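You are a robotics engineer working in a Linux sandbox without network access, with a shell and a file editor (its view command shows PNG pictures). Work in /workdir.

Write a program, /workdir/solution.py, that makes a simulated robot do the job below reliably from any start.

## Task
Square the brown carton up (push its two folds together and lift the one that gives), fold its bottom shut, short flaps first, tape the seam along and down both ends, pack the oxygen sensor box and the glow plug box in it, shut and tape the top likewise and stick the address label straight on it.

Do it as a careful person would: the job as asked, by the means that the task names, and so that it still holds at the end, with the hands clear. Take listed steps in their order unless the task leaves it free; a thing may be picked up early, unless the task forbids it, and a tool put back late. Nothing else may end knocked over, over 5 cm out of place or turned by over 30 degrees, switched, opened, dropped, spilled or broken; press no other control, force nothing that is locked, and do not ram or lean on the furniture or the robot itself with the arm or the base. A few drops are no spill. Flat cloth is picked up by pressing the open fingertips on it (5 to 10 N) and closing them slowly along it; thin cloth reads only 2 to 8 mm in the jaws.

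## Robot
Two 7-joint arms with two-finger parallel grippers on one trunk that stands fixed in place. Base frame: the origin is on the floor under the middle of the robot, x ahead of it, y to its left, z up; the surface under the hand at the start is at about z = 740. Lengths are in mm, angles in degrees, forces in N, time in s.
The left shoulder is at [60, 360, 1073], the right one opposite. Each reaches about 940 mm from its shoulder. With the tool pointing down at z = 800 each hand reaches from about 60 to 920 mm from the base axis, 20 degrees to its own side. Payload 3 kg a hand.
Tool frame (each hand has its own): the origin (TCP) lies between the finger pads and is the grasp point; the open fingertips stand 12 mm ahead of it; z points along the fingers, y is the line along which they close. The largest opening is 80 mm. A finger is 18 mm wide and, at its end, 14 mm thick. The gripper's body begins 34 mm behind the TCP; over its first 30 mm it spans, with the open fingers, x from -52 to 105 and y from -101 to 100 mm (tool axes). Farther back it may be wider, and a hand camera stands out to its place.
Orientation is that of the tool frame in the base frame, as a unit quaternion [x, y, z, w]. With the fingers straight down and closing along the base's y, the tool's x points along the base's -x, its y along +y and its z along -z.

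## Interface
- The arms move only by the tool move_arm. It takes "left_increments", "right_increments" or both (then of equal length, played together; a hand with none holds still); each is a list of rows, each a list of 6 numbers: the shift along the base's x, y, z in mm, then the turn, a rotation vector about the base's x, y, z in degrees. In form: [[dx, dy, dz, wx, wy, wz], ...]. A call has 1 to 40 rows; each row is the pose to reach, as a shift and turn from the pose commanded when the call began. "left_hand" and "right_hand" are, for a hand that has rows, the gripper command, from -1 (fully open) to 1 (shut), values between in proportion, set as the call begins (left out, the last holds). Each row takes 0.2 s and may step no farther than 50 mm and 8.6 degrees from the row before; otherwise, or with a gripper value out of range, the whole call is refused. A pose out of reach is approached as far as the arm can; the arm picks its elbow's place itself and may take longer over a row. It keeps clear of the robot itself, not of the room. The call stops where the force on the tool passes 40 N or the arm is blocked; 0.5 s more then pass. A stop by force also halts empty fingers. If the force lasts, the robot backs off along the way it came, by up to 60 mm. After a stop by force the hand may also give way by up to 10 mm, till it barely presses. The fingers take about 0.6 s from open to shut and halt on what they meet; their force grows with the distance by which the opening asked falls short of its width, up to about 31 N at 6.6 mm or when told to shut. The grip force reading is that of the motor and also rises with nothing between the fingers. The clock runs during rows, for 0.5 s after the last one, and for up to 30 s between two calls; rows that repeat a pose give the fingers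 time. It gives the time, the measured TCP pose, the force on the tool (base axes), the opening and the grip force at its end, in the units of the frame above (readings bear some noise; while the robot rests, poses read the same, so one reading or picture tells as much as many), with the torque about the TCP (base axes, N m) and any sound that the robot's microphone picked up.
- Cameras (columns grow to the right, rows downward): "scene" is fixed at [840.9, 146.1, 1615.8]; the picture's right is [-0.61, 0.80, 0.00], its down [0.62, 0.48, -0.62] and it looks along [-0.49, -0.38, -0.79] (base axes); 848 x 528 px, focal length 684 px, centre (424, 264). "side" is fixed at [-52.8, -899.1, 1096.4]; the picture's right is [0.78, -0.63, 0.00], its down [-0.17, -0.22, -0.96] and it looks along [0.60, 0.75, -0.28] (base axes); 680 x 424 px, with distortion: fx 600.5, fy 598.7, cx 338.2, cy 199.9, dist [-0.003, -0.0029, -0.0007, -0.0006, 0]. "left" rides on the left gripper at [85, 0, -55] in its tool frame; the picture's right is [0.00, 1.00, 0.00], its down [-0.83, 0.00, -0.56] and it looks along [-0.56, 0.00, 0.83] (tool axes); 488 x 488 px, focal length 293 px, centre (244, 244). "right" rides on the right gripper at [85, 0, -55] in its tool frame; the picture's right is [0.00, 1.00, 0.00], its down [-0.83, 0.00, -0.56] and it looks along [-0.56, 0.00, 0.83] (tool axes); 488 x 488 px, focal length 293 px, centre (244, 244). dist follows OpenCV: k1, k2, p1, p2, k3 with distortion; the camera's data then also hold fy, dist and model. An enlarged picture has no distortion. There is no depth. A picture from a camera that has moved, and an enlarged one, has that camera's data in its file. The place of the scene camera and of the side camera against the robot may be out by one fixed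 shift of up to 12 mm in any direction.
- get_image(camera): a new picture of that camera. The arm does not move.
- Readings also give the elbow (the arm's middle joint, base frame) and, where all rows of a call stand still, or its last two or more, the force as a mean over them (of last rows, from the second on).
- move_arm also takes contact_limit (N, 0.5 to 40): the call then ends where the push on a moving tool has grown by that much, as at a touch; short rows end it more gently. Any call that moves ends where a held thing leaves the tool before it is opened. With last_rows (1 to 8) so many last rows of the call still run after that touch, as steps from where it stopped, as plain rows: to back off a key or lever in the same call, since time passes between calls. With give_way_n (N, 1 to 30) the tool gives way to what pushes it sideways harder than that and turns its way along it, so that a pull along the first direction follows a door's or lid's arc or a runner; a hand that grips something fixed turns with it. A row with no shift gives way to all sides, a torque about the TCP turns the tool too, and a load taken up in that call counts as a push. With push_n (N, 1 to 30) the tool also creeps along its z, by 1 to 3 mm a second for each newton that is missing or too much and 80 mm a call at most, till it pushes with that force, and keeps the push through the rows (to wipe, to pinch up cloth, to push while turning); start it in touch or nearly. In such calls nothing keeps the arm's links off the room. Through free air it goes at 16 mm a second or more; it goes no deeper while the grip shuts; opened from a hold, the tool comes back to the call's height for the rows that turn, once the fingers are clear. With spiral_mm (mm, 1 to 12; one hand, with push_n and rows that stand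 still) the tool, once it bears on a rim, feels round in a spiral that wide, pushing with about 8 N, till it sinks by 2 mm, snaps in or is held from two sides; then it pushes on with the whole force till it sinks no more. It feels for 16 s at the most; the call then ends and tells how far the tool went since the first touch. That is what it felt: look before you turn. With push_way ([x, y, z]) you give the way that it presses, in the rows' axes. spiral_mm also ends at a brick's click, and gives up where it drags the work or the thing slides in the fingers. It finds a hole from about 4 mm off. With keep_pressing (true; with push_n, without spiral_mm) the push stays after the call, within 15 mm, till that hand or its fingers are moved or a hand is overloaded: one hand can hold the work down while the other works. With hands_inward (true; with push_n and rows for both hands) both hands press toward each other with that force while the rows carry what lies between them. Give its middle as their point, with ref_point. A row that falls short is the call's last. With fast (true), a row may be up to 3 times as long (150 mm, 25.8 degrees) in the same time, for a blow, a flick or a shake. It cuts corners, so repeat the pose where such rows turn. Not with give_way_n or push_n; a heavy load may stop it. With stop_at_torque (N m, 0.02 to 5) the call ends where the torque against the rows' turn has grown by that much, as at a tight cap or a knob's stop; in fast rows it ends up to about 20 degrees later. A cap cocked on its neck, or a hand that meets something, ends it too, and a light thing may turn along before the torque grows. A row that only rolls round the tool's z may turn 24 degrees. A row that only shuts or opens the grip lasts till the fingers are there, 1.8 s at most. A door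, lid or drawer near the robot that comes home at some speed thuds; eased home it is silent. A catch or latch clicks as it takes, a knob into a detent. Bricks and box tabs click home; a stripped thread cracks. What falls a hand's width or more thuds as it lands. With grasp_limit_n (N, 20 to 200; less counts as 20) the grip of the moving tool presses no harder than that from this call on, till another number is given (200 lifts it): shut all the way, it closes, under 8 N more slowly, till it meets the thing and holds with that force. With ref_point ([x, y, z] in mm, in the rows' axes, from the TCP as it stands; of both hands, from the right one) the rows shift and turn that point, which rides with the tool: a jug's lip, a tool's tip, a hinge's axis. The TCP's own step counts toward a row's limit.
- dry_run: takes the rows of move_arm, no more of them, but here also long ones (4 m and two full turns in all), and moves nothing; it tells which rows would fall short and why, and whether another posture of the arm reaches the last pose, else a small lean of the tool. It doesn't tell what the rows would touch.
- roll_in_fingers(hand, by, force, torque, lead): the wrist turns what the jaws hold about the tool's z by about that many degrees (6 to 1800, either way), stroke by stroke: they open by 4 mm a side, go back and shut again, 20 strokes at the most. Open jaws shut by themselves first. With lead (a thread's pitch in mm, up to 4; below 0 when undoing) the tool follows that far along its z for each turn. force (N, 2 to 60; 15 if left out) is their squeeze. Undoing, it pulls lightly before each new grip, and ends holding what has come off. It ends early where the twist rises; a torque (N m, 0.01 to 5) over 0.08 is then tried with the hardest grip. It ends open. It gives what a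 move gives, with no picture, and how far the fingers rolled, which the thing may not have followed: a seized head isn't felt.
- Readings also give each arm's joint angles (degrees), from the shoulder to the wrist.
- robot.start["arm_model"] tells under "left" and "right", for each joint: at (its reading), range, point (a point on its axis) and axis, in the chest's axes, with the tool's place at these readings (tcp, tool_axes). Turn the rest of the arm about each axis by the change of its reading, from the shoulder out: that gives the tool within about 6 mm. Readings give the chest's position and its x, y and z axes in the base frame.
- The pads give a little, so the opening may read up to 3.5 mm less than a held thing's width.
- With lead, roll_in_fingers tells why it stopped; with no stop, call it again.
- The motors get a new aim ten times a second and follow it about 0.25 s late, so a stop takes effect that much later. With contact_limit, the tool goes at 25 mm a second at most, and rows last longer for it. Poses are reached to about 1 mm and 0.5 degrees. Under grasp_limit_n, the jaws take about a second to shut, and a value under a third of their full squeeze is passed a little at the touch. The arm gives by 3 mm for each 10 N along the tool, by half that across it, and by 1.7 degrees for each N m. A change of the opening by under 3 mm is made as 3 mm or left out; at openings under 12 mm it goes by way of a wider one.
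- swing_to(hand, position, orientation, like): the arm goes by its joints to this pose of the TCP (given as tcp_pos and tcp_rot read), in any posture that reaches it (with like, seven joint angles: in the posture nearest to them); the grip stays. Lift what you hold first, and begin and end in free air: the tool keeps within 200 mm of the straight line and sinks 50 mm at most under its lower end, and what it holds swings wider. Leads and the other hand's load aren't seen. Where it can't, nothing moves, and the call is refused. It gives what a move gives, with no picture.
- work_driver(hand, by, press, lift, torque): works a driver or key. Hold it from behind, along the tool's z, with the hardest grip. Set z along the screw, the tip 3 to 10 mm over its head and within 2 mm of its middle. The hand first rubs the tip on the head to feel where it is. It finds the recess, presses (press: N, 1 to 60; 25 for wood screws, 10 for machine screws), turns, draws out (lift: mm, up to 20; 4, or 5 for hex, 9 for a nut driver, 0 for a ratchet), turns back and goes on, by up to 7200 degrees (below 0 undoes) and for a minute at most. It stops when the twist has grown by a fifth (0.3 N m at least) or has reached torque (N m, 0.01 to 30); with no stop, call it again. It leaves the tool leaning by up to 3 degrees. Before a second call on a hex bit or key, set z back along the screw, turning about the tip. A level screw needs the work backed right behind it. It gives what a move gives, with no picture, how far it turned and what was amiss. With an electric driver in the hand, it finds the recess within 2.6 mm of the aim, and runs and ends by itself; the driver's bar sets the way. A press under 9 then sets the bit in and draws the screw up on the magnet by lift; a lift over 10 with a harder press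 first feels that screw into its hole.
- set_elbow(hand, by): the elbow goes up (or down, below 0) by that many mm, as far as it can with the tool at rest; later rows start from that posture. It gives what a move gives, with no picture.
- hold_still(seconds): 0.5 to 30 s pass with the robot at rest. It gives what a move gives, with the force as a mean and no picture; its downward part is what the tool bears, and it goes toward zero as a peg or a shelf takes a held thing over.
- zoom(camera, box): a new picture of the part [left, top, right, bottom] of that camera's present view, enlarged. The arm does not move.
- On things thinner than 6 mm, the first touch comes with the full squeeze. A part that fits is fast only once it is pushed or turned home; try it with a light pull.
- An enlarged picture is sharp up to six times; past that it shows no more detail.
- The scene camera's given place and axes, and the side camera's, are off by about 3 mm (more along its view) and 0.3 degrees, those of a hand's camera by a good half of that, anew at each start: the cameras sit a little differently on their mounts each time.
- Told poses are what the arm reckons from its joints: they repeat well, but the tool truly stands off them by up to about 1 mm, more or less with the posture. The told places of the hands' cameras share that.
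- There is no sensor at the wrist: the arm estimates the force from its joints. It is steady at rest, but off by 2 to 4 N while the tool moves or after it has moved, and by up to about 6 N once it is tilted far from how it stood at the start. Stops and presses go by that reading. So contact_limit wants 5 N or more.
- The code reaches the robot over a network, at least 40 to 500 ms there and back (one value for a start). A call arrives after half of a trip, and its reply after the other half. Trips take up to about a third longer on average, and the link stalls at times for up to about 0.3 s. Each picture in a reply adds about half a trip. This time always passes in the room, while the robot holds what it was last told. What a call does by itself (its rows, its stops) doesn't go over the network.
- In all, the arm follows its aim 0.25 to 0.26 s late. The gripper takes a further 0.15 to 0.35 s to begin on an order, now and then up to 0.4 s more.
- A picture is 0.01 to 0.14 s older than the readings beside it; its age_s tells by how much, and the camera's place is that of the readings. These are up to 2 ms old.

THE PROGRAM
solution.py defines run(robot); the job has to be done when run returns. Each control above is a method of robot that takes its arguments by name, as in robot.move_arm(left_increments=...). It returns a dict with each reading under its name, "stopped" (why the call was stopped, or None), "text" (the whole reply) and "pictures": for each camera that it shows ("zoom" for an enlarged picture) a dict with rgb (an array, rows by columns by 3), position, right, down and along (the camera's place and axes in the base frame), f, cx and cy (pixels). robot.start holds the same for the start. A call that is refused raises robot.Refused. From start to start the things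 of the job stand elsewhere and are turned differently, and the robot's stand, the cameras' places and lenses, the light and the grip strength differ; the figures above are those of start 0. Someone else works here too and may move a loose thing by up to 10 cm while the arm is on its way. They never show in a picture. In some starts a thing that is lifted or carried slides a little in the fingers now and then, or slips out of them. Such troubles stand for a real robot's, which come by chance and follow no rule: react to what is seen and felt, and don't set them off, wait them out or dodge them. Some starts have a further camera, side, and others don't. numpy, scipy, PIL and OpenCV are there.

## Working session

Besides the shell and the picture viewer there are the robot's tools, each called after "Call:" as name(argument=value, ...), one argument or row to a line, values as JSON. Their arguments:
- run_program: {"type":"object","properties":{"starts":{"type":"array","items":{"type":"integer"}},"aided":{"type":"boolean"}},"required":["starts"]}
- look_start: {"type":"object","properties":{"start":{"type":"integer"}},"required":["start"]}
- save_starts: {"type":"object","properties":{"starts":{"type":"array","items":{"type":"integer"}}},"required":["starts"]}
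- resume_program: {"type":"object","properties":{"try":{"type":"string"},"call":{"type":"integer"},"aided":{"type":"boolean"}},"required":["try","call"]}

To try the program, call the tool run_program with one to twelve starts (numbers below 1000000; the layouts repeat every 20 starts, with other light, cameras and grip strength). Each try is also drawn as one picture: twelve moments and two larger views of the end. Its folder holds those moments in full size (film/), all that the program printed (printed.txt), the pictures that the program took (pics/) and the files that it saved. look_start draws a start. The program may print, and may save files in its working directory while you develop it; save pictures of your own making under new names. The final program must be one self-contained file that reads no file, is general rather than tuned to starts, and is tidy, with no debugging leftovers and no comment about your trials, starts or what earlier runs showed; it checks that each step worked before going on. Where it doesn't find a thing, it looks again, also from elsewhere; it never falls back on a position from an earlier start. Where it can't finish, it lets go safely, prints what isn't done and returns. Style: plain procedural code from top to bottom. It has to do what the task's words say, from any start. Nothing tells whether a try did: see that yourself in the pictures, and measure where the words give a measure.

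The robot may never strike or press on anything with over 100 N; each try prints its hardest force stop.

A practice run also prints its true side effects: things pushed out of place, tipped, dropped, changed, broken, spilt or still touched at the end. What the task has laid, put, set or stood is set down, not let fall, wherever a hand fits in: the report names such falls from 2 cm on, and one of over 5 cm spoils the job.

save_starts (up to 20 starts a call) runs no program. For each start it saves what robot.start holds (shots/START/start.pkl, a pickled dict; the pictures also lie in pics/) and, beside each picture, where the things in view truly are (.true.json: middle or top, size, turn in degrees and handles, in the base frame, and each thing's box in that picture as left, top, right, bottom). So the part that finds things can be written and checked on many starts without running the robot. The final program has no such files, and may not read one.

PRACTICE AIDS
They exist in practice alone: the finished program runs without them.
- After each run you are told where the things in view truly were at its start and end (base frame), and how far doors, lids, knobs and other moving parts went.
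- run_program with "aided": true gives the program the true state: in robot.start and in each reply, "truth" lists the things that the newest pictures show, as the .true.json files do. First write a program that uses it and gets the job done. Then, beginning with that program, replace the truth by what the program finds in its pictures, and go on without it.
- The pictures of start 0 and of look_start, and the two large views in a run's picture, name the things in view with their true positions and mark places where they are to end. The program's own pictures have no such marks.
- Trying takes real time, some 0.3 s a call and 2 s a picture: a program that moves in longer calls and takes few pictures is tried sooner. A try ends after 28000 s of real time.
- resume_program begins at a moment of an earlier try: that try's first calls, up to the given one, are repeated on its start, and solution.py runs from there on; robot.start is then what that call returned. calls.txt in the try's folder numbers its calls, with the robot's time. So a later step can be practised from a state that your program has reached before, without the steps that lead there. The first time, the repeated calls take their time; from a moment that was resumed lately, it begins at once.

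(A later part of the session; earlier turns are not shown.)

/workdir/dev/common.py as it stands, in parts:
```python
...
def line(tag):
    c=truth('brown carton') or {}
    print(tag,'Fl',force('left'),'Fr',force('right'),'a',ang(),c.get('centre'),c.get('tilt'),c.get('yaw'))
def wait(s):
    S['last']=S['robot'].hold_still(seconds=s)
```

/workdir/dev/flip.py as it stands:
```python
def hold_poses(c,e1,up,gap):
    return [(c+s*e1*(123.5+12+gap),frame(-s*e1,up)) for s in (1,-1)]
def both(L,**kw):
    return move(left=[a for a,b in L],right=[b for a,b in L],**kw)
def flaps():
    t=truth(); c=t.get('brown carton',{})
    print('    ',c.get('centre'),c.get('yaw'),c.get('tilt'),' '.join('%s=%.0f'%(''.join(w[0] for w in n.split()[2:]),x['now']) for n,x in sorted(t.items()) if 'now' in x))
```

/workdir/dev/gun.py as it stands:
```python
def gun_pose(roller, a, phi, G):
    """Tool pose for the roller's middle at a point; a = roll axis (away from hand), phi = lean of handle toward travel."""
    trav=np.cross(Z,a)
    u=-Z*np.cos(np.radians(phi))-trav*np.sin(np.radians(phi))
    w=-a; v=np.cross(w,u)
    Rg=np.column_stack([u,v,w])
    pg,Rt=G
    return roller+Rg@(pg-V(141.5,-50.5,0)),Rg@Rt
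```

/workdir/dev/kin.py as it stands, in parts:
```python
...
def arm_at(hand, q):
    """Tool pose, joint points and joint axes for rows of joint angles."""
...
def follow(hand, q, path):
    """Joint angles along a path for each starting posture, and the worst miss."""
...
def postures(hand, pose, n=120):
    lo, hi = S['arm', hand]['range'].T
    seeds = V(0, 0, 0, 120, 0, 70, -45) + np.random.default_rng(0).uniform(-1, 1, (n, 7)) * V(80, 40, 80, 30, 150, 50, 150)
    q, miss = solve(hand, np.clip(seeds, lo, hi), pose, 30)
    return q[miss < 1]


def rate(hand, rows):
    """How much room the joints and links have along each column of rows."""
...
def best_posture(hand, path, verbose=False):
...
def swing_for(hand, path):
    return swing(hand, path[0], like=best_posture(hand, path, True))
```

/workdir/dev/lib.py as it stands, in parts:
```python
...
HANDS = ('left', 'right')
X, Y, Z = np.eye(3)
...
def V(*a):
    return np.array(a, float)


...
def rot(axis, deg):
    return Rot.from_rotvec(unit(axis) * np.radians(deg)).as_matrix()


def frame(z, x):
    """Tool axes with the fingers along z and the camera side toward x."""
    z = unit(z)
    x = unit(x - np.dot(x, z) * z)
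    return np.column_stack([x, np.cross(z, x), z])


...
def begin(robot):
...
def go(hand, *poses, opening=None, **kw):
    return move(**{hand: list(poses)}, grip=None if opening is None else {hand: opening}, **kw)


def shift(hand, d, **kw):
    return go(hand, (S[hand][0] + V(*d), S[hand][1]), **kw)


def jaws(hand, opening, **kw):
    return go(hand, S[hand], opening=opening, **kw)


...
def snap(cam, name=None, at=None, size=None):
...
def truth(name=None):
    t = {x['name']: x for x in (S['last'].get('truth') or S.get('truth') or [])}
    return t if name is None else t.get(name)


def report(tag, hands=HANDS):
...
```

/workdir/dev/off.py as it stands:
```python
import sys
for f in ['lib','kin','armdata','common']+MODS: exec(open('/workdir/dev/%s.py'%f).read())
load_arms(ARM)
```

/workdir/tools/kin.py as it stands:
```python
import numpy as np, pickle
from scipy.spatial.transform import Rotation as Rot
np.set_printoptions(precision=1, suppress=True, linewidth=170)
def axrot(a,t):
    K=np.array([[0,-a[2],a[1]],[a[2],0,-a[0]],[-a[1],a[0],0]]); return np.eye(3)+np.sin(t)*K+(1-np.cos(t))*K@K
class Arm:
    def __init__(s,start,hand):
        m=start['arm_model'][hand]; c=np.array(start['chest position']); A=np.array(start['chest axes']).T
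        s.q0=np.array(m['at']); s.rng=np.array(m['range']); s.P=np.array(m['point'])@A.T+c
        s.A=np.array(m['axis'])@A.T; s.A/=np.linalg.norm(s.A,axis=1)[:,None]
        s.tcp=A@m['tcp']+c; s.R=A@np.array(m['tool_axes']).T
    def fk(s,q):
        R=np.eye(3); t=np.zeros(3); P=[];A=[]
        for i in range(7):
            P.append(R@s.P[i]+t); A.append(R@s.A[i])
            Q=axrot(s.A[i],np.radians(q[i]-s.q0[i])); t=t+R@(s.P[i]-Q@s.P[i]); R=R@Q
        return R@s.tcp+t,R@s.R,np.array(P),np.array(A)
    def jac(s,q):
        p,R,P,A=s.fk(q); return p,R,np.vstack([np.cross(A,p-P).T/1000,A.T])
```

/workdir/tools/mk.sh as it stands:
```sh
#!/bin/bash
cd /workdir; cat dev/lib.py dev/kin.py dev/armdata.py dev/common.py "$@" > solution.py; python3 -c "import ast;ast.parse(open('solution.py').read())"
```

Call:
resume_program(
  try="012_start4",
  call=28,
  aided=true,
)

```text
start 4: the program ran to its end; ended at 99 s after 10 calls; force stops 0; side effects: none; picture: runs/022_start4/film.png
truly, at the start (base frame, mm): brown carton middle [370.0, -165.0, 742.0], turned -90.0 degrees; oxygen sensor box middle [310.0, 40.0, 760.0], turned -2.0 degrees; brown carton inside top [325.0, -165.0, 828.0], turned -90.0 degrees; glow plug box middle [283.0, 150.0, 757.0], turned -118.0 degrees; address label middle [485.0, 90.0, 815.0], turned -90.0 degrees; brown carton back top flap middle [464.0, -335.0, 752.0], turned to 0.0 degrees (shut 90.0, open 0.0); leaflet middle [769.0, -250.0, 873.0], turned -90.0 degrees; brown carton back wall middle [370.0, -335.0, 752.0], turned to 178.0 degrees (shut 90.0, open 0.0); red tape gun middle [384.0, -586.0, 769.0], turned 10.0 degrees; brown carton front top flap middle [464.0, -165.0, 742.0], turned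 to 0.0 degrees (shut 90.0, open 0.0); label feeder middle [511.0, 90.0, 777.0], turned -90.0 degrees; brown carton left top flap middle [460.0, -130.0, 749.0], turned to 0.0 degrees (shut 90.0, open 0.0); brown carton back bottom flap middle [276.0, -335.0, 752.0], turned to 0.0 degrees (shut 90.0, open 0.0); brown carton left wall middle [370.0, -130.0, 749.0], turned to 2.0 degrees (shut 90.0, open 0.0); brown carton front bottom flap middle [276.0, -165.0, 742.0], turned to 0.0 degrees (shut 90.0, open 0.0)
truly, at the end (base frame, mm): brown carton middle [397.0, -273.0, 876.0], turned -75.0 degrees; oxygen sensor box middle [310.0, 40.0, 760.0], turned -2.0 degrees; brown carton inside top [480.0, -251.0, 921.0], turned -75.0 degrees; glow plug box middle [283.0, 150.0, 757.0], turned -118.0 degrees; address label middle [482.0, 99.0, 815.0], turned -93.0 degrees; brown carton left bottom flap middle [449.0, -133.0, 966.0], turned to 0.0 degrees (shut 90.0, open 0.0); brown carton right bottom flap middle [511.0, -368.0, 966.0], turned to 0.0 degrees (shut 90.0, open 0.0); brown carton back bottom flap middle [564.0, -228.0, 970.0], turned to 0.0 degrees (shut 90.0, open 0.0); brown carton left wall middle [449.0, -133.0, 876.0], turned to 90.4 degrees (shut 90.0, open 0.0); brown carton right wall middle [512.0, -368.0, 876.0], turned to 90.4 degrees (shut 90.0, open 0.0); brown carton front bottom flap middle [397.0, -273.0, 970.0], turned to 0.2 degrees (shut 90.0, open 0.0); brown carton back wall middle [564.0, -228.0, 876.0], turned to 89.6 degrees (shut 90.0, open 0.0); brown carton left top flap middle [449.0, -133.0, 787.0], turned to 0.0 degrees (shut 90.0, open 0.0); brown carton right top flap middle [511.0, -368.0, 787.0], turned to 0.0 degrees (shut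 90.0, open 0.0); label feeder middle [508.0, 98.0, 777.0], turned -93.0 degrees; brown carton back top flap middle [564.0, -228.0, 783.0], turned to 0.0 degrees (shut 90.0, open 0.0)
truly, parts that move: brown carton back top flap turns from 90 (shut) to 0 (open) degrees: 0 at the start, 0 to 0 on the way, 0 at the end; brown carton back wall turns from 90 (shut) to 0 (open) degrees: 178 at the start, 89.3 to 178 on the way, 89.6 at the end; brown carton front top flap turns from 90 (shut) to 0 (open) degrees: 0 at the start, 0 to 0.8 on the way, 0.8 at the end; brown carton left top flap turns from 90 (shut) to 0 (open) degrees: 0 at the start, 0 to 0 on the way, 0 at the end; brown carton back bottom flap turns from 90 (shut) to 0 (open) degrees: 0 at the start, 0 to 0 on the way, 0 at the end; brown carton left wall turns from 90 (shut) to 0 (open) degrees: 2 at the start, 2 to 90.7 on the way, 90.4 at the end; brown carton front bottom flap turns from 90 (shut) to 0 (open) degrees: 0 at the start, 0 to 0.2 on the way, 0.2 at the end; brown carton right wall turns from 90 (shut) to 0 (open) degrees: 90.3 at the start, 89.9 to 90.7 on the way, 90.4 at the end
    left score 11.9 miss 0.0 [ 23.  -0.  20. 147. 128.  68.  -4.] -> [ 13.  31.  24. 126. 134.  64.  69.]
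    right score 8.3 miss 0.0 [-26.   7. -25. 138.  47. 118.  -7.] -> [ -9.  43. -15. 102.  64. 117.  86.]
near Fl [-0.2  2.9  2.3] Fr [1.6 2.3 2.8] a 90.3 [370.0, -279.0, 742.0] 0 -90.0
sq Fl [-1.  14.   7.1] Fr [ 0.6 -6.1  2. ] a 90.0 [370.0, -280.0, 742.0] 0 -90.0
     [370.0, -280.0, 742.0] -90.0 0 bbf=0 btf=0 bw=90 fbf=0 ftf=0 lbf=0 ltf=0 lw=90 rbf=0 rtf=0 rw=90
lift Fl [-0.9 11.4  1.4] Fr [ 2.5 -5.9  2.1] a 89.9 [370.0, -280.0, 766.0] 0 -90.0
     [370.0, -280.0, 766.0] -90.0 0 bbf=0 btf=0 bw=90 fbf=0 ftf=0 lbf=0 ltf=0 lw=90 rbf=0 rtf=0 rw=90
turned Fl [-3.6 11.4  3.4] Fr [ 1.8 -6.7  4. ] a 90.4 [396.0, -274.0, 900.0] 89 -75.0
     [396.0, -274.0, 900.0] -75.0 89 bbf=0 btf=0 bw=90 fbf=0 ftf=0 lbf=0 ltf=0 lw=90 rbf=0 rtf=0 rw=90
down Fl [-2.8 10.4  6.1] Fr [ 2.8 -4.9  5.5] a 90.7 [397.0, -273.0, 877.0] 90 -76.0
     [397.0, -273.0, 877.0] -76.0 90 bbf=0 btf=0 bw=89 fbf=0 ftf=1 lbf=0 ltf=0 lw=91 rbf=0 rtf=0 rw=91
rel Fl [  0.1 -12.5   6. ] Fr [0.5 4.6 3.9] a 90.4 [397.0, -273.0, 876.0] 90 -75.0
     [397.0, -273.0, 876.0] -75.0 90 bbf=0 btf=0 bw=90 fbf=0 ftf=1 lbf=0 ltf=0 lw=90 rbf=0 rtf=0 rw=90
away Fl [1.4 4.1 1.1] Fr [0.4 3.  2.4] a 90.4 [397.0, -273.0, 876.0] 90 -75.0
     [397.0, -273.0, 876.0] -75.0 90 bbf=0 btf=0 bw=90 fbf=0 lbf=0 ltf=0 lw=90 rbf=0 rtf=0 rw=90
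brown carton [397.0, -273.0, 876.0] None None
brown carton right bottom flap [511.0, -368.0, 966.0] [511.0, -368.0, 923.0] [-0.96, -0.26, 0.0]
brown carton left bottom flap [449.0, -133.0, 966.0] [449.0, -133.0, 923.0] [0.96, 0.26, 0.0]
brown carton back bottom flap [564.0, -228.0, 970.0] [564.0, -228.0, 927.0] [0.26, -0.97, 0.0]
brown carton right wall [512.0, -368.0, 876.0] [429.0, -389.0, 876.0] [0.0, 0.0, 1.0]
brown carton left wall [449.0, -133.0, 876.0] [532.0, -112.0, 876.0] [0.0, 0.0, 1.0]
brown carton front bottom flap [397.0, -273.0, 970.0] [397.0, -273.0, 927.0] [-0.26, 0.97, 0.0]
brown carton back wall [564.0, -228.0, 876.0] [593.0, -344.0, 876.0] [0.0, 0.0, 1.0]
brown carton left top flap [449.0, -133.0, 787.0] [449.0, -133.0, 830.0] [-0.96, -0.26, 0.0]
brown carton right top flap [511.0, -368.0, 787.0] [511.0, -368.0, 830.0] [0.96, 0.26, 0.0]
brown carton back top flap [564.0, -228.0, 783.0] [564.0, -228.0, 826.0] [-0.26, 0.97, 0.0]
```

```bash
cd /workdir
cat > dev/flap.py <<'E'
def flap_pose(c,n,side,theta,r,half,hz,cam):
    """inner finger's corner on the outside of the flap whose wall faces n"""
    t=np.radians(theta)
    d=Z*np.cos(t)-n*np.sin(t); out=n*np.cos(t)+Z*np.sin(t)
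    q=V(c[0],c[1],hz)+n*half+side+d*r+out*1.75
    return q+n*54+Z*12,frame(-Z,cam)
E
cat > dev/e11.py <<'E'
def run(robot):
    begin(robot)
    c=V(480.5,-250.5,0); e1=rot(Z,15)@Y; e2=rot(Z,15)@X
    P=lambda th,r=62,dz=0:[(lambda p:(p[0]+Z*dz,p[1]))(flap_pose(c,s*e1,e2*30,th,r,121.75,923,-e2)) for s in (1,-1)]
    high=P(-10,dz=90)
    for i,h in enumerate(HANDS): swing_for(h,[high[i],P(-10)[i],P(90)[i]])
    both([P(-10)],grip={'left':80,'right':80}); line('near')
    prev=-10
    for top in (30,60,90,110,125):
        both([P(t) for t in np.linspace(prev,top,8)[1:]],step=10); line('at %d'%top); flaps()
        prev=max(top-70,-5)
        both([P(t) for t in np.linspace(top,prev,6)[1:]],step=10); line('back %d'%prev); flaps()
    both([P(prev,dz=120)]); wait(10); flaps()
    snap('scene','short')
E
tools/mk.sh dev/flip.py dev/flap.py dev/e11.py; tail -2 runs/022_start4/calls.txt
```

```text
37 96.4 s move_arm
38 98.7 s move_arm
```

Call:
resume_program(
  try="022_start4",
  call=38,
  aided=true,
)

```text
start 4: the program ran to its end; ended at 152 s after 16 calls; force stops 0; side effects: none; picture: runs/023_start4/film.png
truly, at the start (base frame, mm): brown carton middle [370.0, -165.0, 742.0], turned -90.0 degrees; oxygen sensor box middle [310.0, 40.0, 760.0], turned -2.0 degrees; brown carton inside top [325.0, -165.0, 828.0], turned -90.0 degrees; glow plug box middle [283.0, 150.0, 757.0], turned -118.0 degrees; address label middle [485.0, 90.0, 815.0], turned -90.0 degrees; brown carton back top flap middle [464.0, -335.0, 752.0], turned to 0.0 degrees (shut 90.0, open 0.0); leaflet middle [769.0, -250.0, 873.0], turned -90.0 degrees; brown carton back wall middle [370.0, -335.0, 752.0], turned to 178.0 degrees (shut 90.0, open 0.0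); red tape gun middle [384.0, -586.0, 769.0], turned 10.0 degrees; brown carton front top flap middle [464.0, -165.0, 742.0], turned to 0.0 degrees (shut 90.0, open 0.0); label feeder middle [511.0, 90.0, 777.0], turned -90.0 degrees; brown carton left top flap middle [460.0, -130.0, 749.0], turned to 0.0 degrees (shut 90.0, open 0.0); brown carton back bottom flap middle [276.0, -335.0, 752.0], turned to 0.0 degrees (shut 90.0, open 0.0); brown carton left wall middle [370.0, -130.0, 749.0], turned to 2.0 degrees (shut 90.0, open 0.0); brown carton front bottom flap middle [276.0, -165.0, 742.0], turned to 0.0 degrees (shut 90.0, open 0.0)
truly, at the end (base frame, mm): brown carton middle [395.0, -272.0, 876.0], turned -75.0 degrees; oxygen sensor box middle [310.0, 40.0, 760.0], turned -2.0 degrees; brown carton inside top [479.0, -250.0, 921.0], turned -75.0 degrees; glow plug box middle [283.0, 150.0, 757.0], turned -118.0 degrees; address label middle [482.0, 99.0, 815.0], turned -93.0 degrees; brown carton left bottom flap middle [458.0, -172.0, 939.0], turned to 68.6 degrees (shut 90.0, open 0.0); brown carton right bottom flap middle [499.0, -330.0, 939.0], turned to 68.7 degrees (shut 90.0, open 0.0); brown carton back bottom flap middle [563.0, -229.0, 970.0], turned to 0.0 degrees (shut 90.0, open 0.0); brown carton front bottom flap middle [395.0, -272.0, 970.0], turned to 0.2 degrees (shut 90.0, open 0.0); brown carton left wall middle [448.0, -133.0, 876.0], turned to 89.8 degrees (shut 90.0, open 0.0); brown carton right wall middle [510.0, -368.0, 876.0], turned to 89.8 degrees (shut 90.0, open 0.0); brown carton back wall middle [563.0, -229.0, 876.0], turned to 90.2 degrees (shut 90.0, open 0.0); brown carton left top flap middle [448.0, -133.0,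 787.0], turned to 0.0 degrees (shut 90.0, open 0.0); brown carton right top flap middle [509.0, -369.0, 787.0], turned to 0.0 degrees (shut 90.0, open 0.0); brown carton back top flap middle [562.0, -229.0, 783.0], turned to 0.4 degrees (shut 90.0, open 0.0); brown carton front top flap middle [395.0, -272.0, 783.0], turned to 1.1 degrees (shut 90.0, open 0.0)
truly, parts that move: brown carton back top flap turns from 90 (shut) to 0 (open) degrees: 0 at the start, 0 to 1 on the way, 0.4 at the end; brown carton back wall turns from 90 (shut) to 0 (open) degrees: 178 at the start, 89.3 to 178 on the way, 90.2 at the end; brown carton front top flap turns from 90 (shut) to 0 (open) degrees: 0 at the start, 0 to 1.1 on the way, 1.1 at the end; brown carton left top flap turns from 90 (shut) to 0 (open) degrees: 0 at the start, 0 to 0 on the way, 0 at the end; brown carton back bottom flap turns from 90 (shut) to 0 (open) degrees: 0 at the start, 0 to 0 on the way, 0 at the end; brown carton left wall turns from 90 (shut) to 0 (open) degrees: 2 at the start, 2 to 90.7 on the way, 89.8 at the end; brown carton front bottom flap turns from 90 (shut) to 0 (open) degrees: 0 at the start, 0 to 0.2 on the way, 0.2 at the end; brown carton right wall turns from 90 (shut) to 0 (open) degrees: 90.3 at the start, 89.6 to 90.7 on the way, 89.8 at the end
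    left score 12.7 miss 0.0 [ 20.   6.  27. 110.  -3.  65.  63.] -> [ 27.  28.  25. 104. -14.  52.  74.]
    right score 19.0 miss 0.0 [ -3.  -8.  -4. 126.  -1.  62. -22.] -> [  1.   0.   0. 140.  -0.  39. -14.]
near Fl [ 0.  -0.4  2. ] Fr [-1.3 -0.5  3.1] a 90.4 [397.0, -273.0, 876.0] 90 -75.0
at 30 Fl [-0.5  6.4  1.8] Fr [-1.  -2.9  5.3] a 90.2 [397.0, -273.0, 876.0] 90 -75.0
     [397.0, -273.0, 876.0] -75.0 90 bbf=0 btf=0 bw=90 fbf=0 ftf=1 lbf=29 ltf=0 lw=90 rbf=28 rtf=0 rw=90
back -5 Fl [1.5 0.9 0.6] Fr [-1.6  1.1  2. ] a 90.1 [396.0, -273.0, 876.0] 90 -75.0
     [396.0, -273.0, 876.0] -75.0 90 bbf=0 btf=0 bw=90 fbf=0 ftf=1 lbf=11 ltf=0 lw=90 rbf=11 rtf=0 rw=90
at 60 Fl [-0.1  5.1  2.1] Fr [ 0.4 -5.2  3.6] a 90.2 [396.0, -272.0, 876.0] 90 -75.0
     [396.0, -272.0, 876.0] -75.0 90 bbf=0 btf=1 bw=90 fbf=0 ftf=1 lbf=59 ltf=0 lw=90 rbf=58 rtf=0 rw=90
back -5 Fl [ 1.4 -1.  -1.2] Fr [-2.9  0.8  0.5] a 89.9 [395.0, -273.0, 876.0] 90 -75.0
     [395.0, -273.0, 876.0] -75.0 90 bbf=0 btf=1 bw=90 fbf=0 ftf=1 lbf=28 ltf=0 lw=90 rbf=27 rtf=0 rw=90
at 90 Fl [0.8 3.9 3.5] Fr [-1.9 -2.2  5.7] a 89.9 [396.0, -273.0, 876.0] 90 -75.0
     [396.0, -273.0, 876.0] -75.0 90 bbf=0 btf=1 bw=90 fbf=0 ftf=1 lbf=89 ltf=0 lw=90 rbf=89 rtf=0 rw=90
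back 20 Fl [ 0.1 -0.7  0. ] Fr [-1.5  0.5  1.5] a 89.7 [395.0, -272.0, 876.0] 90 -75.0
     [395.0, -272.0, 876.0] -75.0 90 bbf=0 btf=1 bw=90 fbf=0 ftf=1 lbf=45 ltf=0 lw=90 rbf=45 rtf=0 rw=90
at 110 Fl [1.2 1.4 6.7] Fr [-2.   0.3  4.9] a 89.7 [395.0, -272.0, 876.0] 90 -75.0
     [395.0, -272.0, 876.0] -75.0 90 bbf=0 btf=1 bw=90 fbf=0 ftf=1 lbf=113 ltf=0 lw=90 rbf=114 rtf=0 rw=90
back 40 Fl [ 0.9 -1.  -0.9] Fr [-1.2 -0.7  0.5] a 89.7 [395.0, -272.0, 876.0] 90 -75.0
     [395.0, -272.0, 876.0] -75.0 90 bbf=0 btf=1 bw=90 fbf=0 ftf=1 lbf=58 ltf=0 lw=90 rbf=58 rtf=0 rw=90
at 125 Fl [-0.6 -0.3  4.4] Fr [-2.3  0.4  5.9] a 89.6 [395.0, -272.0, 876.0] 90 -75.0
     [395.0, -272.0, 876.0] -75.0 90 bbf=0 btf=1 bw=90 fbf=0 ftf=1 lbf=132 ltf=0 lw=90 rbf=132 rtf=0 rw=90
back 55 Fl [-0.1  1.5 -0.9] Fr [-1.8 -0.8  0.9] a 89.8 [395.0, -272.0, 876.0] 90 -75.0
     [395.0, -272.0, 876.0] -75.0 90 bbf=0 btf=0 bw=90 fbf=0 ftf=1 lbf=69 ltf=0 lw=90 rbf=69 rtf=0 rw=90
     [395.0, -272.0, 876.0] -75.0 90 bbf=0 btf=0 bw=90 fbf=0 ftf=1 lbf=69 ltf=0 lw=90 rbf=69 rtf=0 rw=90
```

```bash
cd /workdir
cat > out/o2.py <<'E'
MODS=['flip','gun']; exec(open('/workdir/dev/off.py').read())
from multiprocessing import Pool
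def grasp(camnose,beta):
    R=frame(-Z,X if camnose else -X)
    return (V(-55,-16.5,0),rot(Y,-beta)@R)
def tape_path(c,az,top,G):
    a=rot(Z,az)@X; t=np.cross(Z,a); o=V(c[0],c[1],top)
    return [gun_pose(o+t*s+Z*h,a,phi,G) for s,h,phi in ((-160,-50,0),(-135,-50,0),(-135,12,0),(0,12,10),(135,12,50),(135,-55,55),(160,-55,50))]
def job(k):
    c,az,cn,beta=k; out=[]
    for top in (930,848):
        path=tape_path(c,az,top,grasp(cn,beta)); q=postures('right',path[0],80)
        if not len(q): out.append(-99); continue
        rows,miss=follow('right',q,path); sc=rate('right',rows)-5*np.maximum(miss-2,0); out.append(sc.max())
    return min(out)
import os
if __name__=='__main__':
  azs=list(range(-120,181,20))
  with Pool(os.cpu_count()) as P:
    print(os.cpu_count(),azs)
    for c in ((420,-250),(520,-250),(520,-350),(450,-150)):
        for cn,beta in ((0,0),(1,0),(1,25),(0,25)):
            r=P.map(job,[(c,az,cn,beta) for az in azs])
            print(c,cn,beta,' '.join('%4d'%max(v,-99) for v in r),flush=True)
E
export OMP_NUM_THREADS=1 OPENBLAS_NUM_THREADS=1; time python3 out/o2.py
```

```text
2 [-120, -100, -80, -60, -40, -20, 0, 20, 40, 60, 80, 100, 120, 140, 160, 180]
(420, -250) 0 0    1    1   -1  -84  -99  -99  -99  -99  -99  -99  -99  -99    6    9    8    8
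(420, -250) 1 0  -21  -20  -17  -99  -99  -99  -99  -99  -99  -99  -99  -99   -9   -3   -2   -7
(420, -250) 1 25  -27  -25  -24  -99  -99  -99  -69  -17  -99  -99  -99  -99   -6   -1   -2  -12
(420, -250) 0 25  -10  -13  -14  -99  -99  -99  -72  -17  -98  -99  -99  -99   -1   12   12   11
(520, -250) 0 0  -99  -99  -57  -14  -99  -28  -99  -99  -99  -99  -99   -6    4    1    0   -3
(520, -250) 1 0  -99  -99  -89  -99  -99  -99  -99  -99  -99  -99  -99  -26   -7   -6   -5  -22
(520, -250) 1 25  -99  -99  -99  -99  -99  -12  -11  -10  -14  -99  -99  -99  -10   -2   -1   -9
(520, -250) 0 25  -99  -99  -99  -99  -99   -4  -11  -11  -16  -99  -99  -99    4    6    6    5
(520, -350) 0 0  -99  -47   -9  -99  -99  -99  -99  -99  -99  -99  -30    5    3    1    0   -5
(520, -350) 1 0  -99  -67  -27  -99  -99  -99  -99  -99  -99  -99  -99  -11   -7   -6   -8  -99
(520, -350) 1 25  -99  -99  -99  -99  -84   -7   -9  -12  -99  -99  -99  -11   -3   -2   -5  -99
(520, -350) 0 25  -99  -99  -99  -99  -22   -7   -9  -13  -99  -99  -99   -5    7    6    7    0
(450, -150) 0 0  -99  -99  -35   -6  -99  -99  -99  -99  -99  -99  -99  -99   -1    6    4    3
(450, -150) 1 0  -99  -99  -35  -21  -99  -99  -99  -99  -99  -99  -99  -99  -17   -3   -3   -4
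(450, -150) 1 25  -99  -99  -99  -99  -99  -99  -11  -13  -11  -99  -99  -99  -99   -3    0    0
(450, -150) 0 25  -99  -99  -99  -99  -99  -99   -6  -16  -14  -99  -99  -99  -26    9    8    8
real	0m10.514s
user	0m19.344s
sys	0m0.096s
```

```bash
cd /workdir; cat > dev/body.py <<'E'


# Spheres (x, y, z, radius) that cover the hand, in its tool frame.
HAND_BALLS = np.array([(0, y, z, 26) for y in (-78, -40, 0, 40, 78) for z in (-55, -82)] +
                      [(-38, 0, -56, 18), (-38, 0, -72, 18), (100, 0, -66, 22), (65, 0, -80, 14), (0, 0, -135, 48),
                       (15, 68, -132, 27), (15, -68, -132, 27), (0, 0, -195, 52), (0, 0, -235, 54)], float)


def balls(hand, q):
    """Spheres that cover the arm, for rows of joint angles."""
    p, R, P, A = arm_at(hand, q)
    ahead = A[:, 4] * np.sign(np.sum(A[:, 4] * (P[:, 4] - P[:, 3]), axis=1, keepdims=True))
    links = [(P[:, 0] - Z * d, 75) for d in (0, 100, 200)] + [(P[:, 0] + (P[:, 2] - P[:, 0]) * t, 62) for t in (0.35, 0.6, 0.85)]
    links += [(P[:, k] + A[:, k] * s, 62) for k, r in ((1, 70), (3, 55)) for s in (-r, r)]
    links += [(P[:, 4] - ahead * d + A[:, 5] * s, r) for d, s, r in ((310, 0, 60), (230, 0, 60), (175, 50, 48), (120, 82, 32), (65, 90, 34), (0, 70, 58), (0, 0, 58))]
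    centres = np.concatenate([np.stack([c for c, r in links], axis=1), p[:, None] + HAND_BALLS[:, :3] @ R.transpose(0, 2, 1)], axis=1)
    return centres, np.r_[[r for c, r in links], HAND_BALLS[:, 3]]


def gap(a, b):
    return (np.linalg.norm(a[0][..., :, None, :] - b[0][..., None, :, :], axis=-1) - a[1][:, None] - b[1]).min(axis=(-1, -2))
E
cat > tools/draw.py <<'E'
import cv2
def draw(name,sets,boxes=()):
    ims=[]
    for ax,(ia,ib,sa,oa,ob) in enumerate(((1,0,-1,500,950),(1,2,-1,500,1500),(0,2,1,200,1500))):
        im=np.full((560,660,3),255,np.uint8); s=0.52
        P=lambda p:(int((sa*p[ia]+oa)*s),int((ob-p[ib])*s))
        items=[]
        for (C,r),col in sets:
            for c,rr in zip(C.reshape(-1,3),r): items.append(([c[2],-c[0],-c[1]][ax],c,rr,col))
        for c,h,R in boxes:
            K=[c+R@(h*V(i,j,k)) for i in(-1,1) for j in(-1,1) for k in(-1,1)]
            for i in range(8):
                for b in (1,2,4):
                    if not i&b: cv2.line(im,P(K[i]),P(K[i|b]),(30,90,150),2)
        for d,c,rr,col in sorted(items,key=lambda t:t[0]):
            cv2.circle(im,P(c),int(rr*s),col,-1); cv2.circle(im,P(c),int(rr*s),(0,0,0),1)
        if ax: cv2.line(im,(0,int((ob-740)*s)),(999,int((ob-740)*s)),(0,0,0))
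        ims.append(im)
    out=np.hstack(ims)
    if name: cv2.imwrite(name,out)
    return out
E
cat >> dev/gun.py <<'E'
def grasp(beta,u=-55,w=0):
    return (V(u,-16.5,w),rot(Y,-beta)@frame(-Z,-X))
GUN_BALLS=np.array([(u,-16.5,0,16) for u in range(-140,-20,25)]+[(36+26*np.cos(a),9+26*np.sin(a),0,33) for a in np.arange(6)*np.pi/3]+[(105,-35,-10,24),(141.5,-50.5,14,13),(141.5,-50.5,-14,13)],float)
def gun_balls(pose,G):
    Rg=pose[1]@G[1].T
    return pose[0]+(GUN_BALLS[:,:3]-G[0])@Rg.T,GUN_BALLS[:,3]
E
cat > out/o3.py <<'E'
MODS=['flip','gun','body']; exec(open('/workdir/dev/off.py').read()); exec(open('/workdir/tools/draw.py').read())
def tape_path(c,az,top,G):
    a=rot(Z,az)@X; t=np.cross(Z,a); o=V(c[0],c[1],top)
    return [gun_pose(o+t*s+Z*h,a,phi,G) for s,h,phi in ((-160,-50,0),(-135,-50,0),(-135,12,0),(0,12,10),(135,12,50),(135,-55,55),(160,-55,50))]
c=(479,-250); az=15; ims=[]
print(rot(Y,-25)@frame(-Z,-X))
for beta in (25,30):
  G=grasp(beta)
  for top in (930,848):
    path=tape_path(c,az,top,G); q=best_posture('right',path,True)
    rows,miss=follow('right',q[None],path); print(rows[::4,0].round())
    if beta==25 and top==930:
      t=rot(Z,az)@Y; L=(V(*c,top+12)+t*70,frame(-Z-0.3*t,t)); ql=best_posture('left',[L],True)
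      for k in (0,len(rows)//3,-3):
        p,R,_,_=arm_at('right',rows[k])
        ims.append(draw(None,[(balls('right',rows[k]),(200,200,255)),(balls('left',ql[None]),(255,220,200)),(gun_balls((p[0],R[0]),G),(0,120,255))],[(V(*c,(top+740)/2),V(88,123,(top-740)/2),rot(Z,az))]))
cv2.imwrite('out/t.png',np.vstack(ims))
E
python3 out/o3.py
```

```text
[[-0.9  0.   0.4]
 [ 0.   1.   0. ]
 [-0.4  0.  -0.9]]
    right score -1.7 miss 0.1 [  57.  -56.  -83.  146. -132.    4. -110.] -> [ 72.  -2.  -7. 142. -95.  65. -94.]
[[  57.  -56.  -83.  146. -132.    4. -110.]
 [  47.  -49.  -64.  150. -119.    4. -109.]
 [  52.  -51.  -43.  159. -117.   24.  -99.]
 [  62.  -36.  -22.  158. -107.   46.  -96.]
 [  71.  -13.   -8.  145.  -94.   64. -103.]
 [  72.   -2.   -7.  142.  -95.   65.  -94.]]
    left score 13.0 miss 0.0 [ 28.  26.  27. 111.  -9.  30. -18.] -> [ 28.  26.  27. 111.  -9.  30. -18.]
    right score -13.6 miss 0.0 [  64.  -62.  -93.  145. -159.    9.  -92.] -> [ 96.  11. -30. 141. -97.  62. -82.]
[[  64.  -62.  -93.  145. -159.    9.  -92.]
 [  58.  -54.  -77.  151. -148.   11.  -90.]
 [  63.  -50.  -58.  163. -138.   32.  -84.]
 [  81.  -30.  -41.  161. -120.   55.  -83.]
 [  95.   -3.  -32.  146.  -99.   65.  -91.]
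 [  96.   11.  -30.  141.  -97.   62.  -82.]]
    right score 6.7 miss 0.3 [  55.  -41.  -78.  141. -141.   -5.  -89.] -> [ -9.  -4.  74. 140. -87.  63. -98.]
[[  55.  -41.  -78.  141. -141.   -5.  -89.]
 [  34.  -32.  -50.  143. -131.  -11.  -84.]
 [  11.  -34.   -8.  153. -116.   -3.  -83.]
 [   3.  -38.   28.  156.  -85.   16. -101.]
 [   3.  -22.   56.  143.  -76.   48. -110.]
 [  -9.   -4.   74.  140.  -87.   63.  -98.]]
    right score -5.3 miss 0.0 [  64.  -56.  -93.  145. -147.    7. -100.] -> [ 90.  11. -25. 139. -91.  62. -87.]
[[  64.  -56.  -93.  145. -147.    7. -100.]
 [  56.  -49.  -75.  151. -136.    8.  -98.]
 [  61.  -47.  -55.  162. -128.   29.  -90.]
 [  77.  -28.  -36.  159. -112.   52.  -87.]
 [  89.   -2.  -26.  144.  -92.   65.  -95.]
 [  90.   11.  -25.  139.  -91.   62.  -87.]]
```

View /workdir/out/t.png

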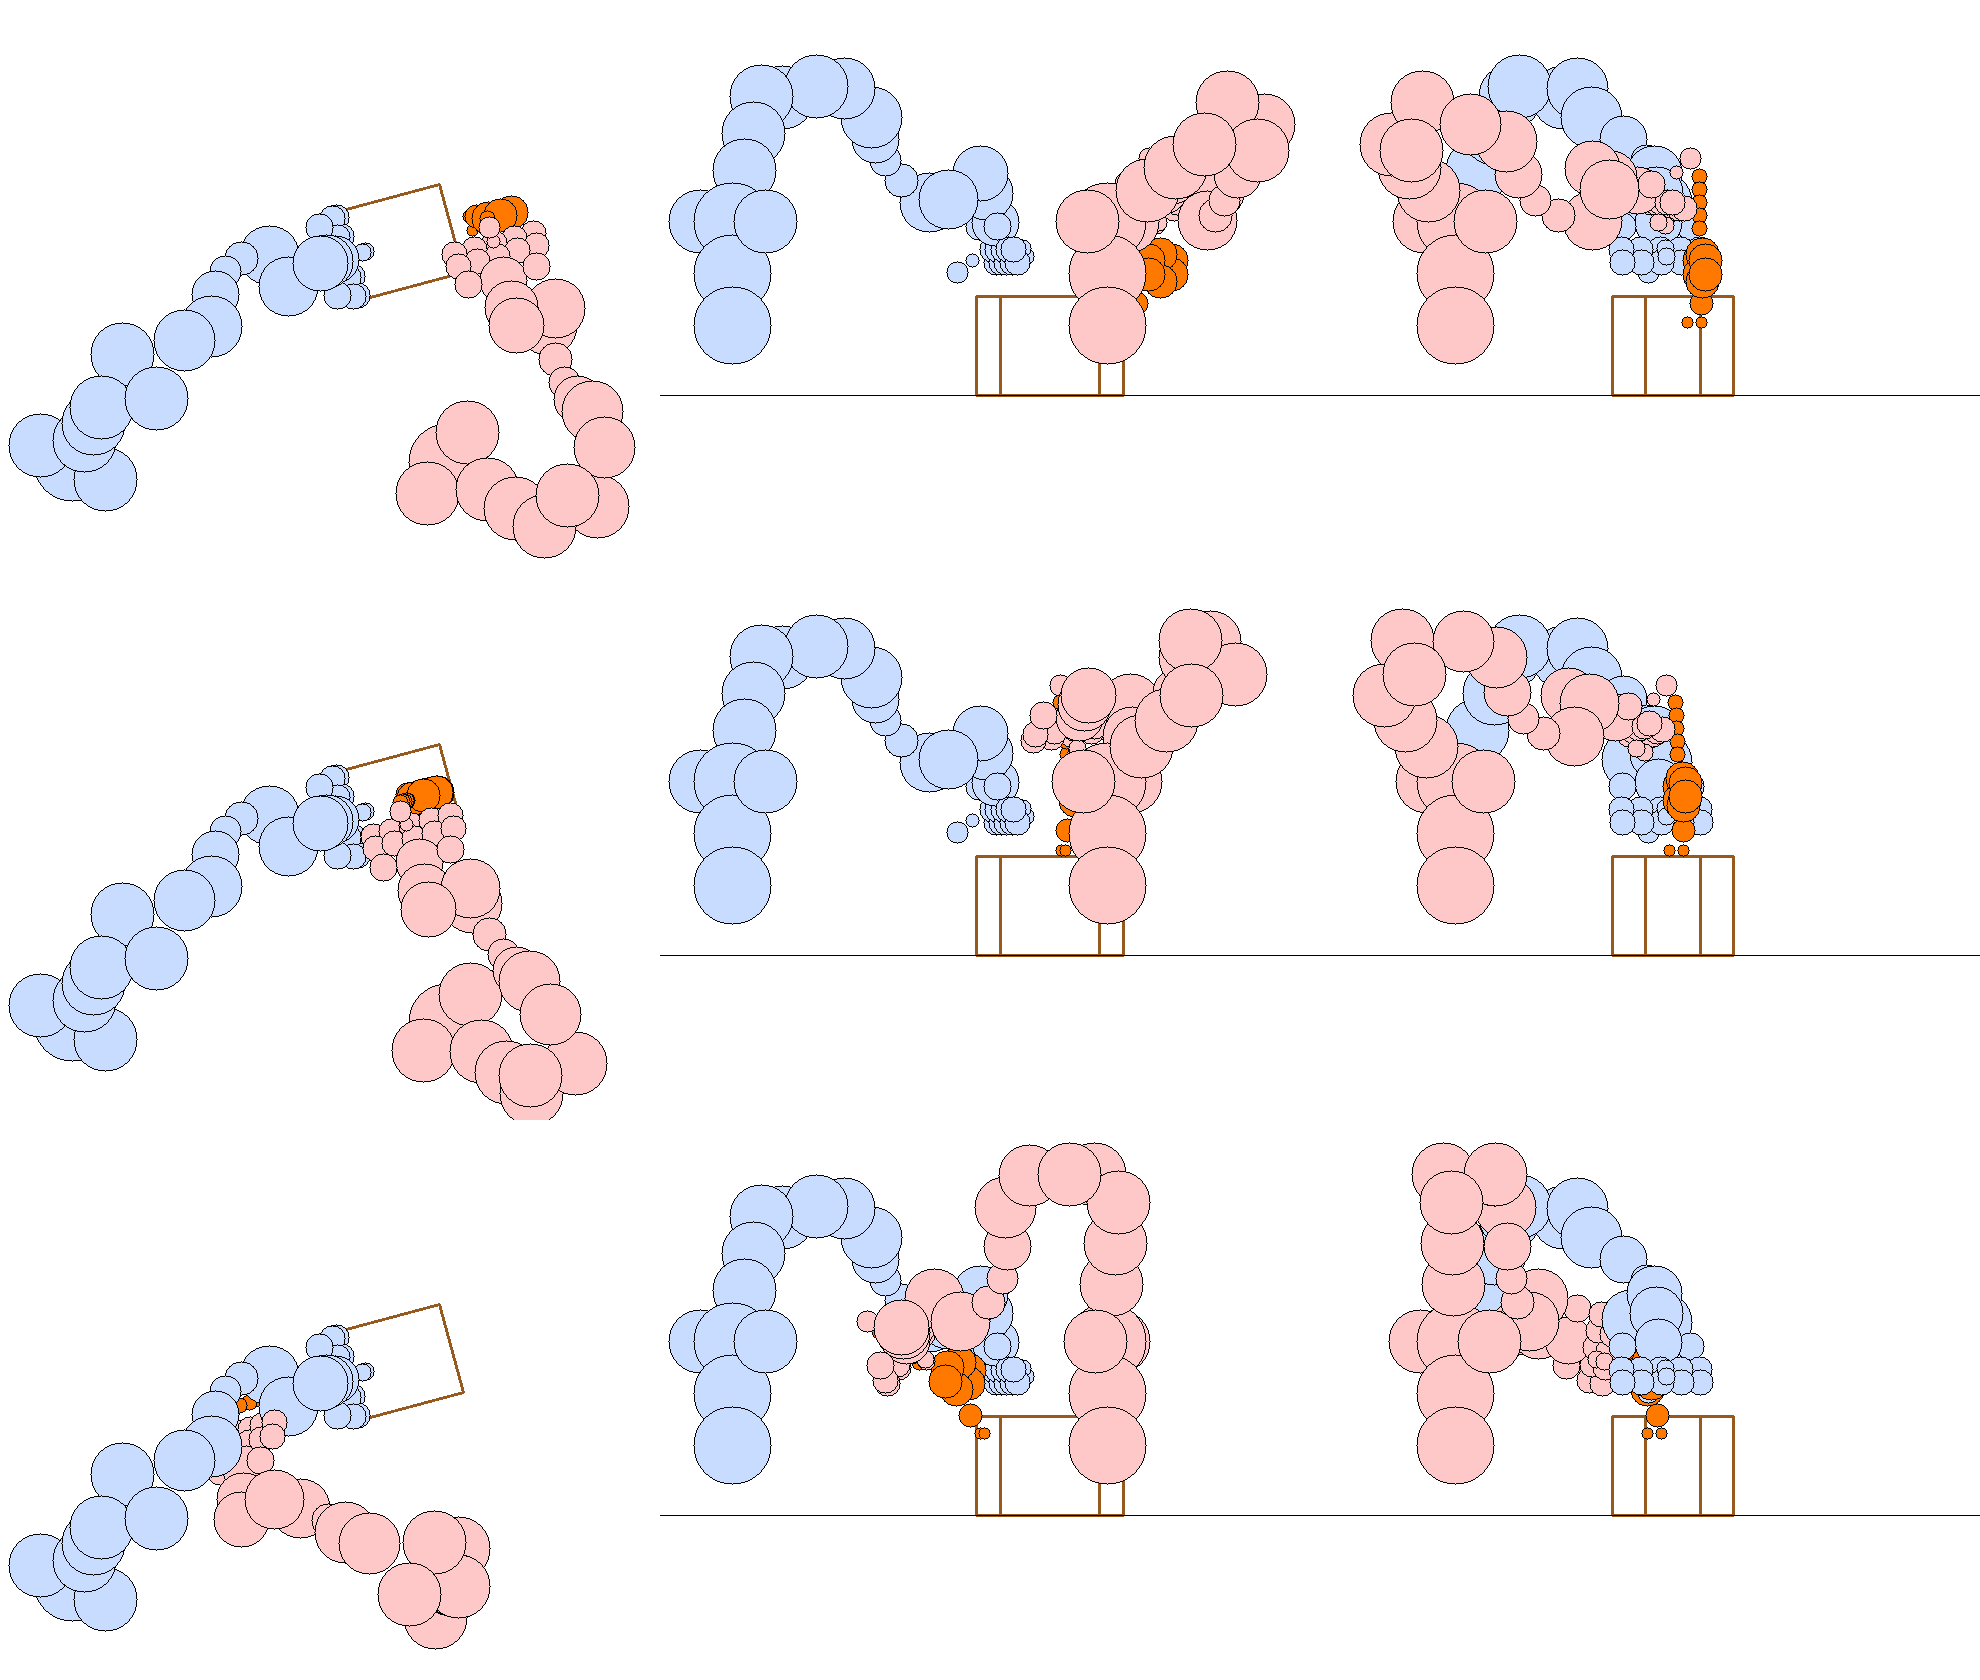

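```bash
cd /workdir; cat >> dev/flap.py <<'E'
def long_pose(c,n,theta,r,hz,tilt,side=0):
    t=np.radians(theta); g=np.radians(tilt)
    d=Z*np.cos(t)-n*np.sin(t); out=n*np.cos(t)+Z*np.sin(t)
    q=V(c[0],c[1],hz)+n*86.75+side+d*r+out*1.75
    R=frame(-Z*np.cos(g)-n*np.sin(g),n)
    K=[R@V(x,0,12) for x in (-9,9)]
    k=min(K,key=lambda k:k@out)
    return q-K[0]-out*((k-K[0])@out),R
E
cat > dev/e12.py <<'E'
def run(robot):
    begin(robot)
    c=V(479,-250.5,0); e1=rot(Z,15)@Y; e2=rot(Z,15)@X
    P=lambda th,r=68,dz=0:[(lambda p:(p[0]+Z*dz,p[1]))(long_pose(c,s*e2,th,r,927,np.interp(th,[0,90],[38,32]))) for s in (1,-1)]
    high=P(-15,dz=100)
    shift('left',(0,150,80))
    for i,h in ((1,'right'),(0,'left')): swing_for(h,[high[i],P(-10)[i],P(90)[i]])
    both([P(-10)],grip={'left':80,'right':80}); line('near')
    prev=-10
    for top in (30,60,80,90):
        both([P(t) for t in np.linspace(prev,top,6)[1:]],step=10); line('at %d'%top); flaps(); prev=top
    snap('scene','long')
    both([P(t) for t in np.linspace(90,30,6)[1:]],step=10); line('back'); flaps()
    both([P(30,dz=120)]); flaps()
    G=grasp(28,-60,3); g=V(384,-586,769); Rg=rot(Z,10); gp=(g+Rg@G[0],Rg@G[1])
    swing_for('right',[(gp[0]+Z*250,gp[1]),gp])
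    H=lambda z:(V(c[0],c[1],z+12)+e1*75,frame(-Z,e1))
    swing_for('left',[H(1100),H(930)])
    go('left',H(1010),opening=80); 
    for z,o in ((970,80),(955,50),(945,40),(935,34),(930,34),(926,34)):
        go('left',H(z),opening=o,step=6); line('z%d'%z); flaps()
    go('right',(gp[0]+Z*60,gp[1]),opening=55); go('right',gp,step=10); line('at gun')
    jaws('right',0); report('grip',['right'])
    shift('right',(0,0,50),step=8); wait(1); report('lift',['right']); print(truth('red tape gun'))
    shift('right',(80,0,250)); 
    T=lambda s,h,phi:gun_pose(V(c[0],c[1],930)+e1*s+Z*h,e2,phi,G)
    swing_for('right',[T(-230,50,0),T(-160,-50,0),T(-135,-50,0),T(-135,12,0),T(0,12,10),T(135,12,50),T(135,-55,55)])
    wait(1); report('ready'); print(truth('red tape gun')); snap('scene','ready'); print(truth('red tape gun'))
E
tools/mk.sh dev/flip.py dev/flap.py dev/gun.py dev/e12.py; tail -1 runs/023_start4/calls.txt
```

```text
54 151.5 s get_image
```

Call:
resume_program(
  try="023_start4",
  call=53,
  aided=true,
)

```text
start 4: the program crashed; ended at 157 s after 3 calls; force stops 0; side effects: none; picture: runs/024_start4/film.png
truly, at the start (base frame, mm): brown carton middle [370.0, -165.0, 742.0], turned -90.0 degrees; oxygen sensor box middle [310.0, 40.0, 760.0], turned -2.0 degrees; brown carton inside top [325.0, -165.0, 828.0], turned -90.0 degrees; glow plug box middle [283.0, 150.0, 757.0], turned -118.0 degrees; address label middle [485.0, 90.0, 815.0], turned -90.0 degrees; brown carton back top flap middle [464.0, -335.0, 752.0], turned to 0.0 degrees (shut 90.0, open 0.0); leaflet middle [769.0, -250.0, 873.0], turned -90.0 degrees; brown carton back wall middle [370.0, -335.0, 752.0], turned to 178.0 degrees (shut 90.0, open 0.0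); red tape gun middle [384.0, -586.0, 769.0], turned 10.0 degrees; brown carton front top flap middle [464.0, -165.0, 742.0], turned to 0.0 degrees (shut 90.0, open 0.0); label feeder middle [511.0, 90.0, 777.0], turned -90.0 degrees; brown carton left top flap middle [460.0, -130.0, 749.0], turned to 0.0 degrees (shut 90.0, open 0.0); brown carton back bottom flap middle [276.0, -335.0, 752.0], turned to 0.0 degrees (shut 90.0, open 0.0); brown carton left wall middle [370.0, -130.0, 749.0], turned to 2.0 degrees (shut 90.0, open 0.0); brown carton front bottom flap middle [276.0, -165.0, 742.0], turned to 0.0 degrees (shut 90.0, open 0.0)
truly, at the end (base frame, mm): brown carton middle [395.0, -272.0, 876.0], turned -75.0 degrees; oxygen sensor box middle [310.0, 40.0, 760.0], turned -2.0 degrees; brown carton inside top [479.0, -250.0, 921.0], turned -75.0 degrees; glow plug box middle [283.0, 150.0, 757.0], turned -118.0 degrees; address label middle [482.0, 99.0, 815.0], turned -93.0 degrees; brown carton front bottom flap middle [395.0, -272.0, 970.0], turned to 0.2 degrees (shut 90.0, open 0.0); brown carton right bottom flap middle [499.0, -330.0, 939.0], turned to 68.7 degrees (shut 90.0, open 0.0); brown carton left bottom flap middle [458.0, -172.0, 939.0], turned to 68.6 degrees (shut 90.0, open 0.0); brown carton back bottom flap middle [563.0, -229.0, 970.0], turned to 0.0 degrees (shut 90.0, open 0.0); brown carton right wall middle [510.0, -368.0, 876.0], turned to 89.8 degrees (shut 90.0, open 0.0); brown carton left wall middle [448.0, -133.0, 876.0], turned to 89.8 degrees (shut 90.0, open 0.0); brown carton back wall middle [563.0, -229.0, 876.0], turned to 90.2 degrees (shut 90.0, open 0.0); brown carton front top flap middle [395.0, -272.0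, 783.0], turned to 1.1 degrees (shut 90.0, open 0.0); brown carton right top flap middle [509.0, -369.0, 787.0], turned to 0.0 degrees (shut 90.0, open 0.0); brown carton left top flap middle [448.0, -133.0, 787.0], turned to 0.0 degrees (shut 90.0, open 0.0); brown carton back top flap middle [562.0, -229.0, 783.0], turned to 0.4 degrees (shut 90.0, open 0.0)
truly, parts that move: brown carton back top flap turns from 90 (shut) to 0 (open) degrees: 0 at the start, 0 to 1 on the way, 0.4 at the end; brown carton back wall turns from 90 (shut) to 0 (open) degrees: 178 at the start, 89.6 to 178 on the way, 90.2 at the end; brown carton front top flap turns from 90 (shut) to 0 (open) degrees: 0 at the start, 0 to 1.1 on the way, 1.1 at the end; brown carton left top flap turns from 90 (shut) to 0 (open) degrees: 0 at the start, 0 to 0 on the way, 0 at the end; brown carton back bottom flap turns from 90 (shut) to 0 (open) degrees: 0 at the start, 0 to 0 on the way, 0 at the end; brown carton left wall turns from 90 (shut) to 0 (open) degrees: 2 at the start, 2 to 90.4 on the way, 89.8 at the end; brown carton front bottom flap turns from 90 (shut) to 0 (open) degrees: 0 at the start, 0 to 0.2 on the way, 0.2 at the end; brown carton right bottom flap turns from 90 (shut) to 0 (open) degrees: 0 at the start, 0 to 132 on the way, 68.7 at the end
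    right score -504.0 miss 97.0 [-38. -99.  46. 174.  75.  78. -48.] -> [-51. -87.  85. 166. 111.  69. -57.]
Traceback (most recent call last):
  File "solution.py", line 345, in run
    for i,h in ((1,'right'),(0,'left')): swing_for(h,[high[i],P(-10)[i],P(90)[i]])
                                         ~~~~~~~~~^^^^^^^^^^^^^^^^^^^^^^^^^^^^^^^^
  File "solution.py", line 292, in swing_for
    return swing(hand, path[0], like=best_posture(hand, path, True))
  File "solution.py", line 115, in swing
    r = S['last'] = S['robot'].swing_to(hand=hand, position=[float(v) for v in pose[0]], orientation=[float(v) for v in Rot.from_matrix(pose[1]).as_quat()], **kw)
                    ~~~~~~~~~~~~~~~~~~~^^^^^^^^^^^^^^^^^^^^^^^^^^^^^^^^^^^^^^^^^^^^^^^^^^^^^^^^^^^^^^^^^^^^^^^^^^^^^^^^^^^^^^^^^^^^^^^^^^^^^^^^^^^^^^^^^^^^^^^^^^^
Refused: it found no way there; nothing moved
```

```bash
cd /workdir; python3 - <<'E'
s=open('dev/e12.py').read()
s=s.replace("P=lambda th,r=68,","P=lambda th,r=56,").replace("np.interp(th,[0,90],[38,32])","np.interp(th,[0,90],[15,32] if s>0 else [0,14])")
open('dev/e12.py','w').write(s)
E
tools/mk.sh dev/flip.py dev/flap.py dev/gun.py dev/e12.py
```

```text
(no output)
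```

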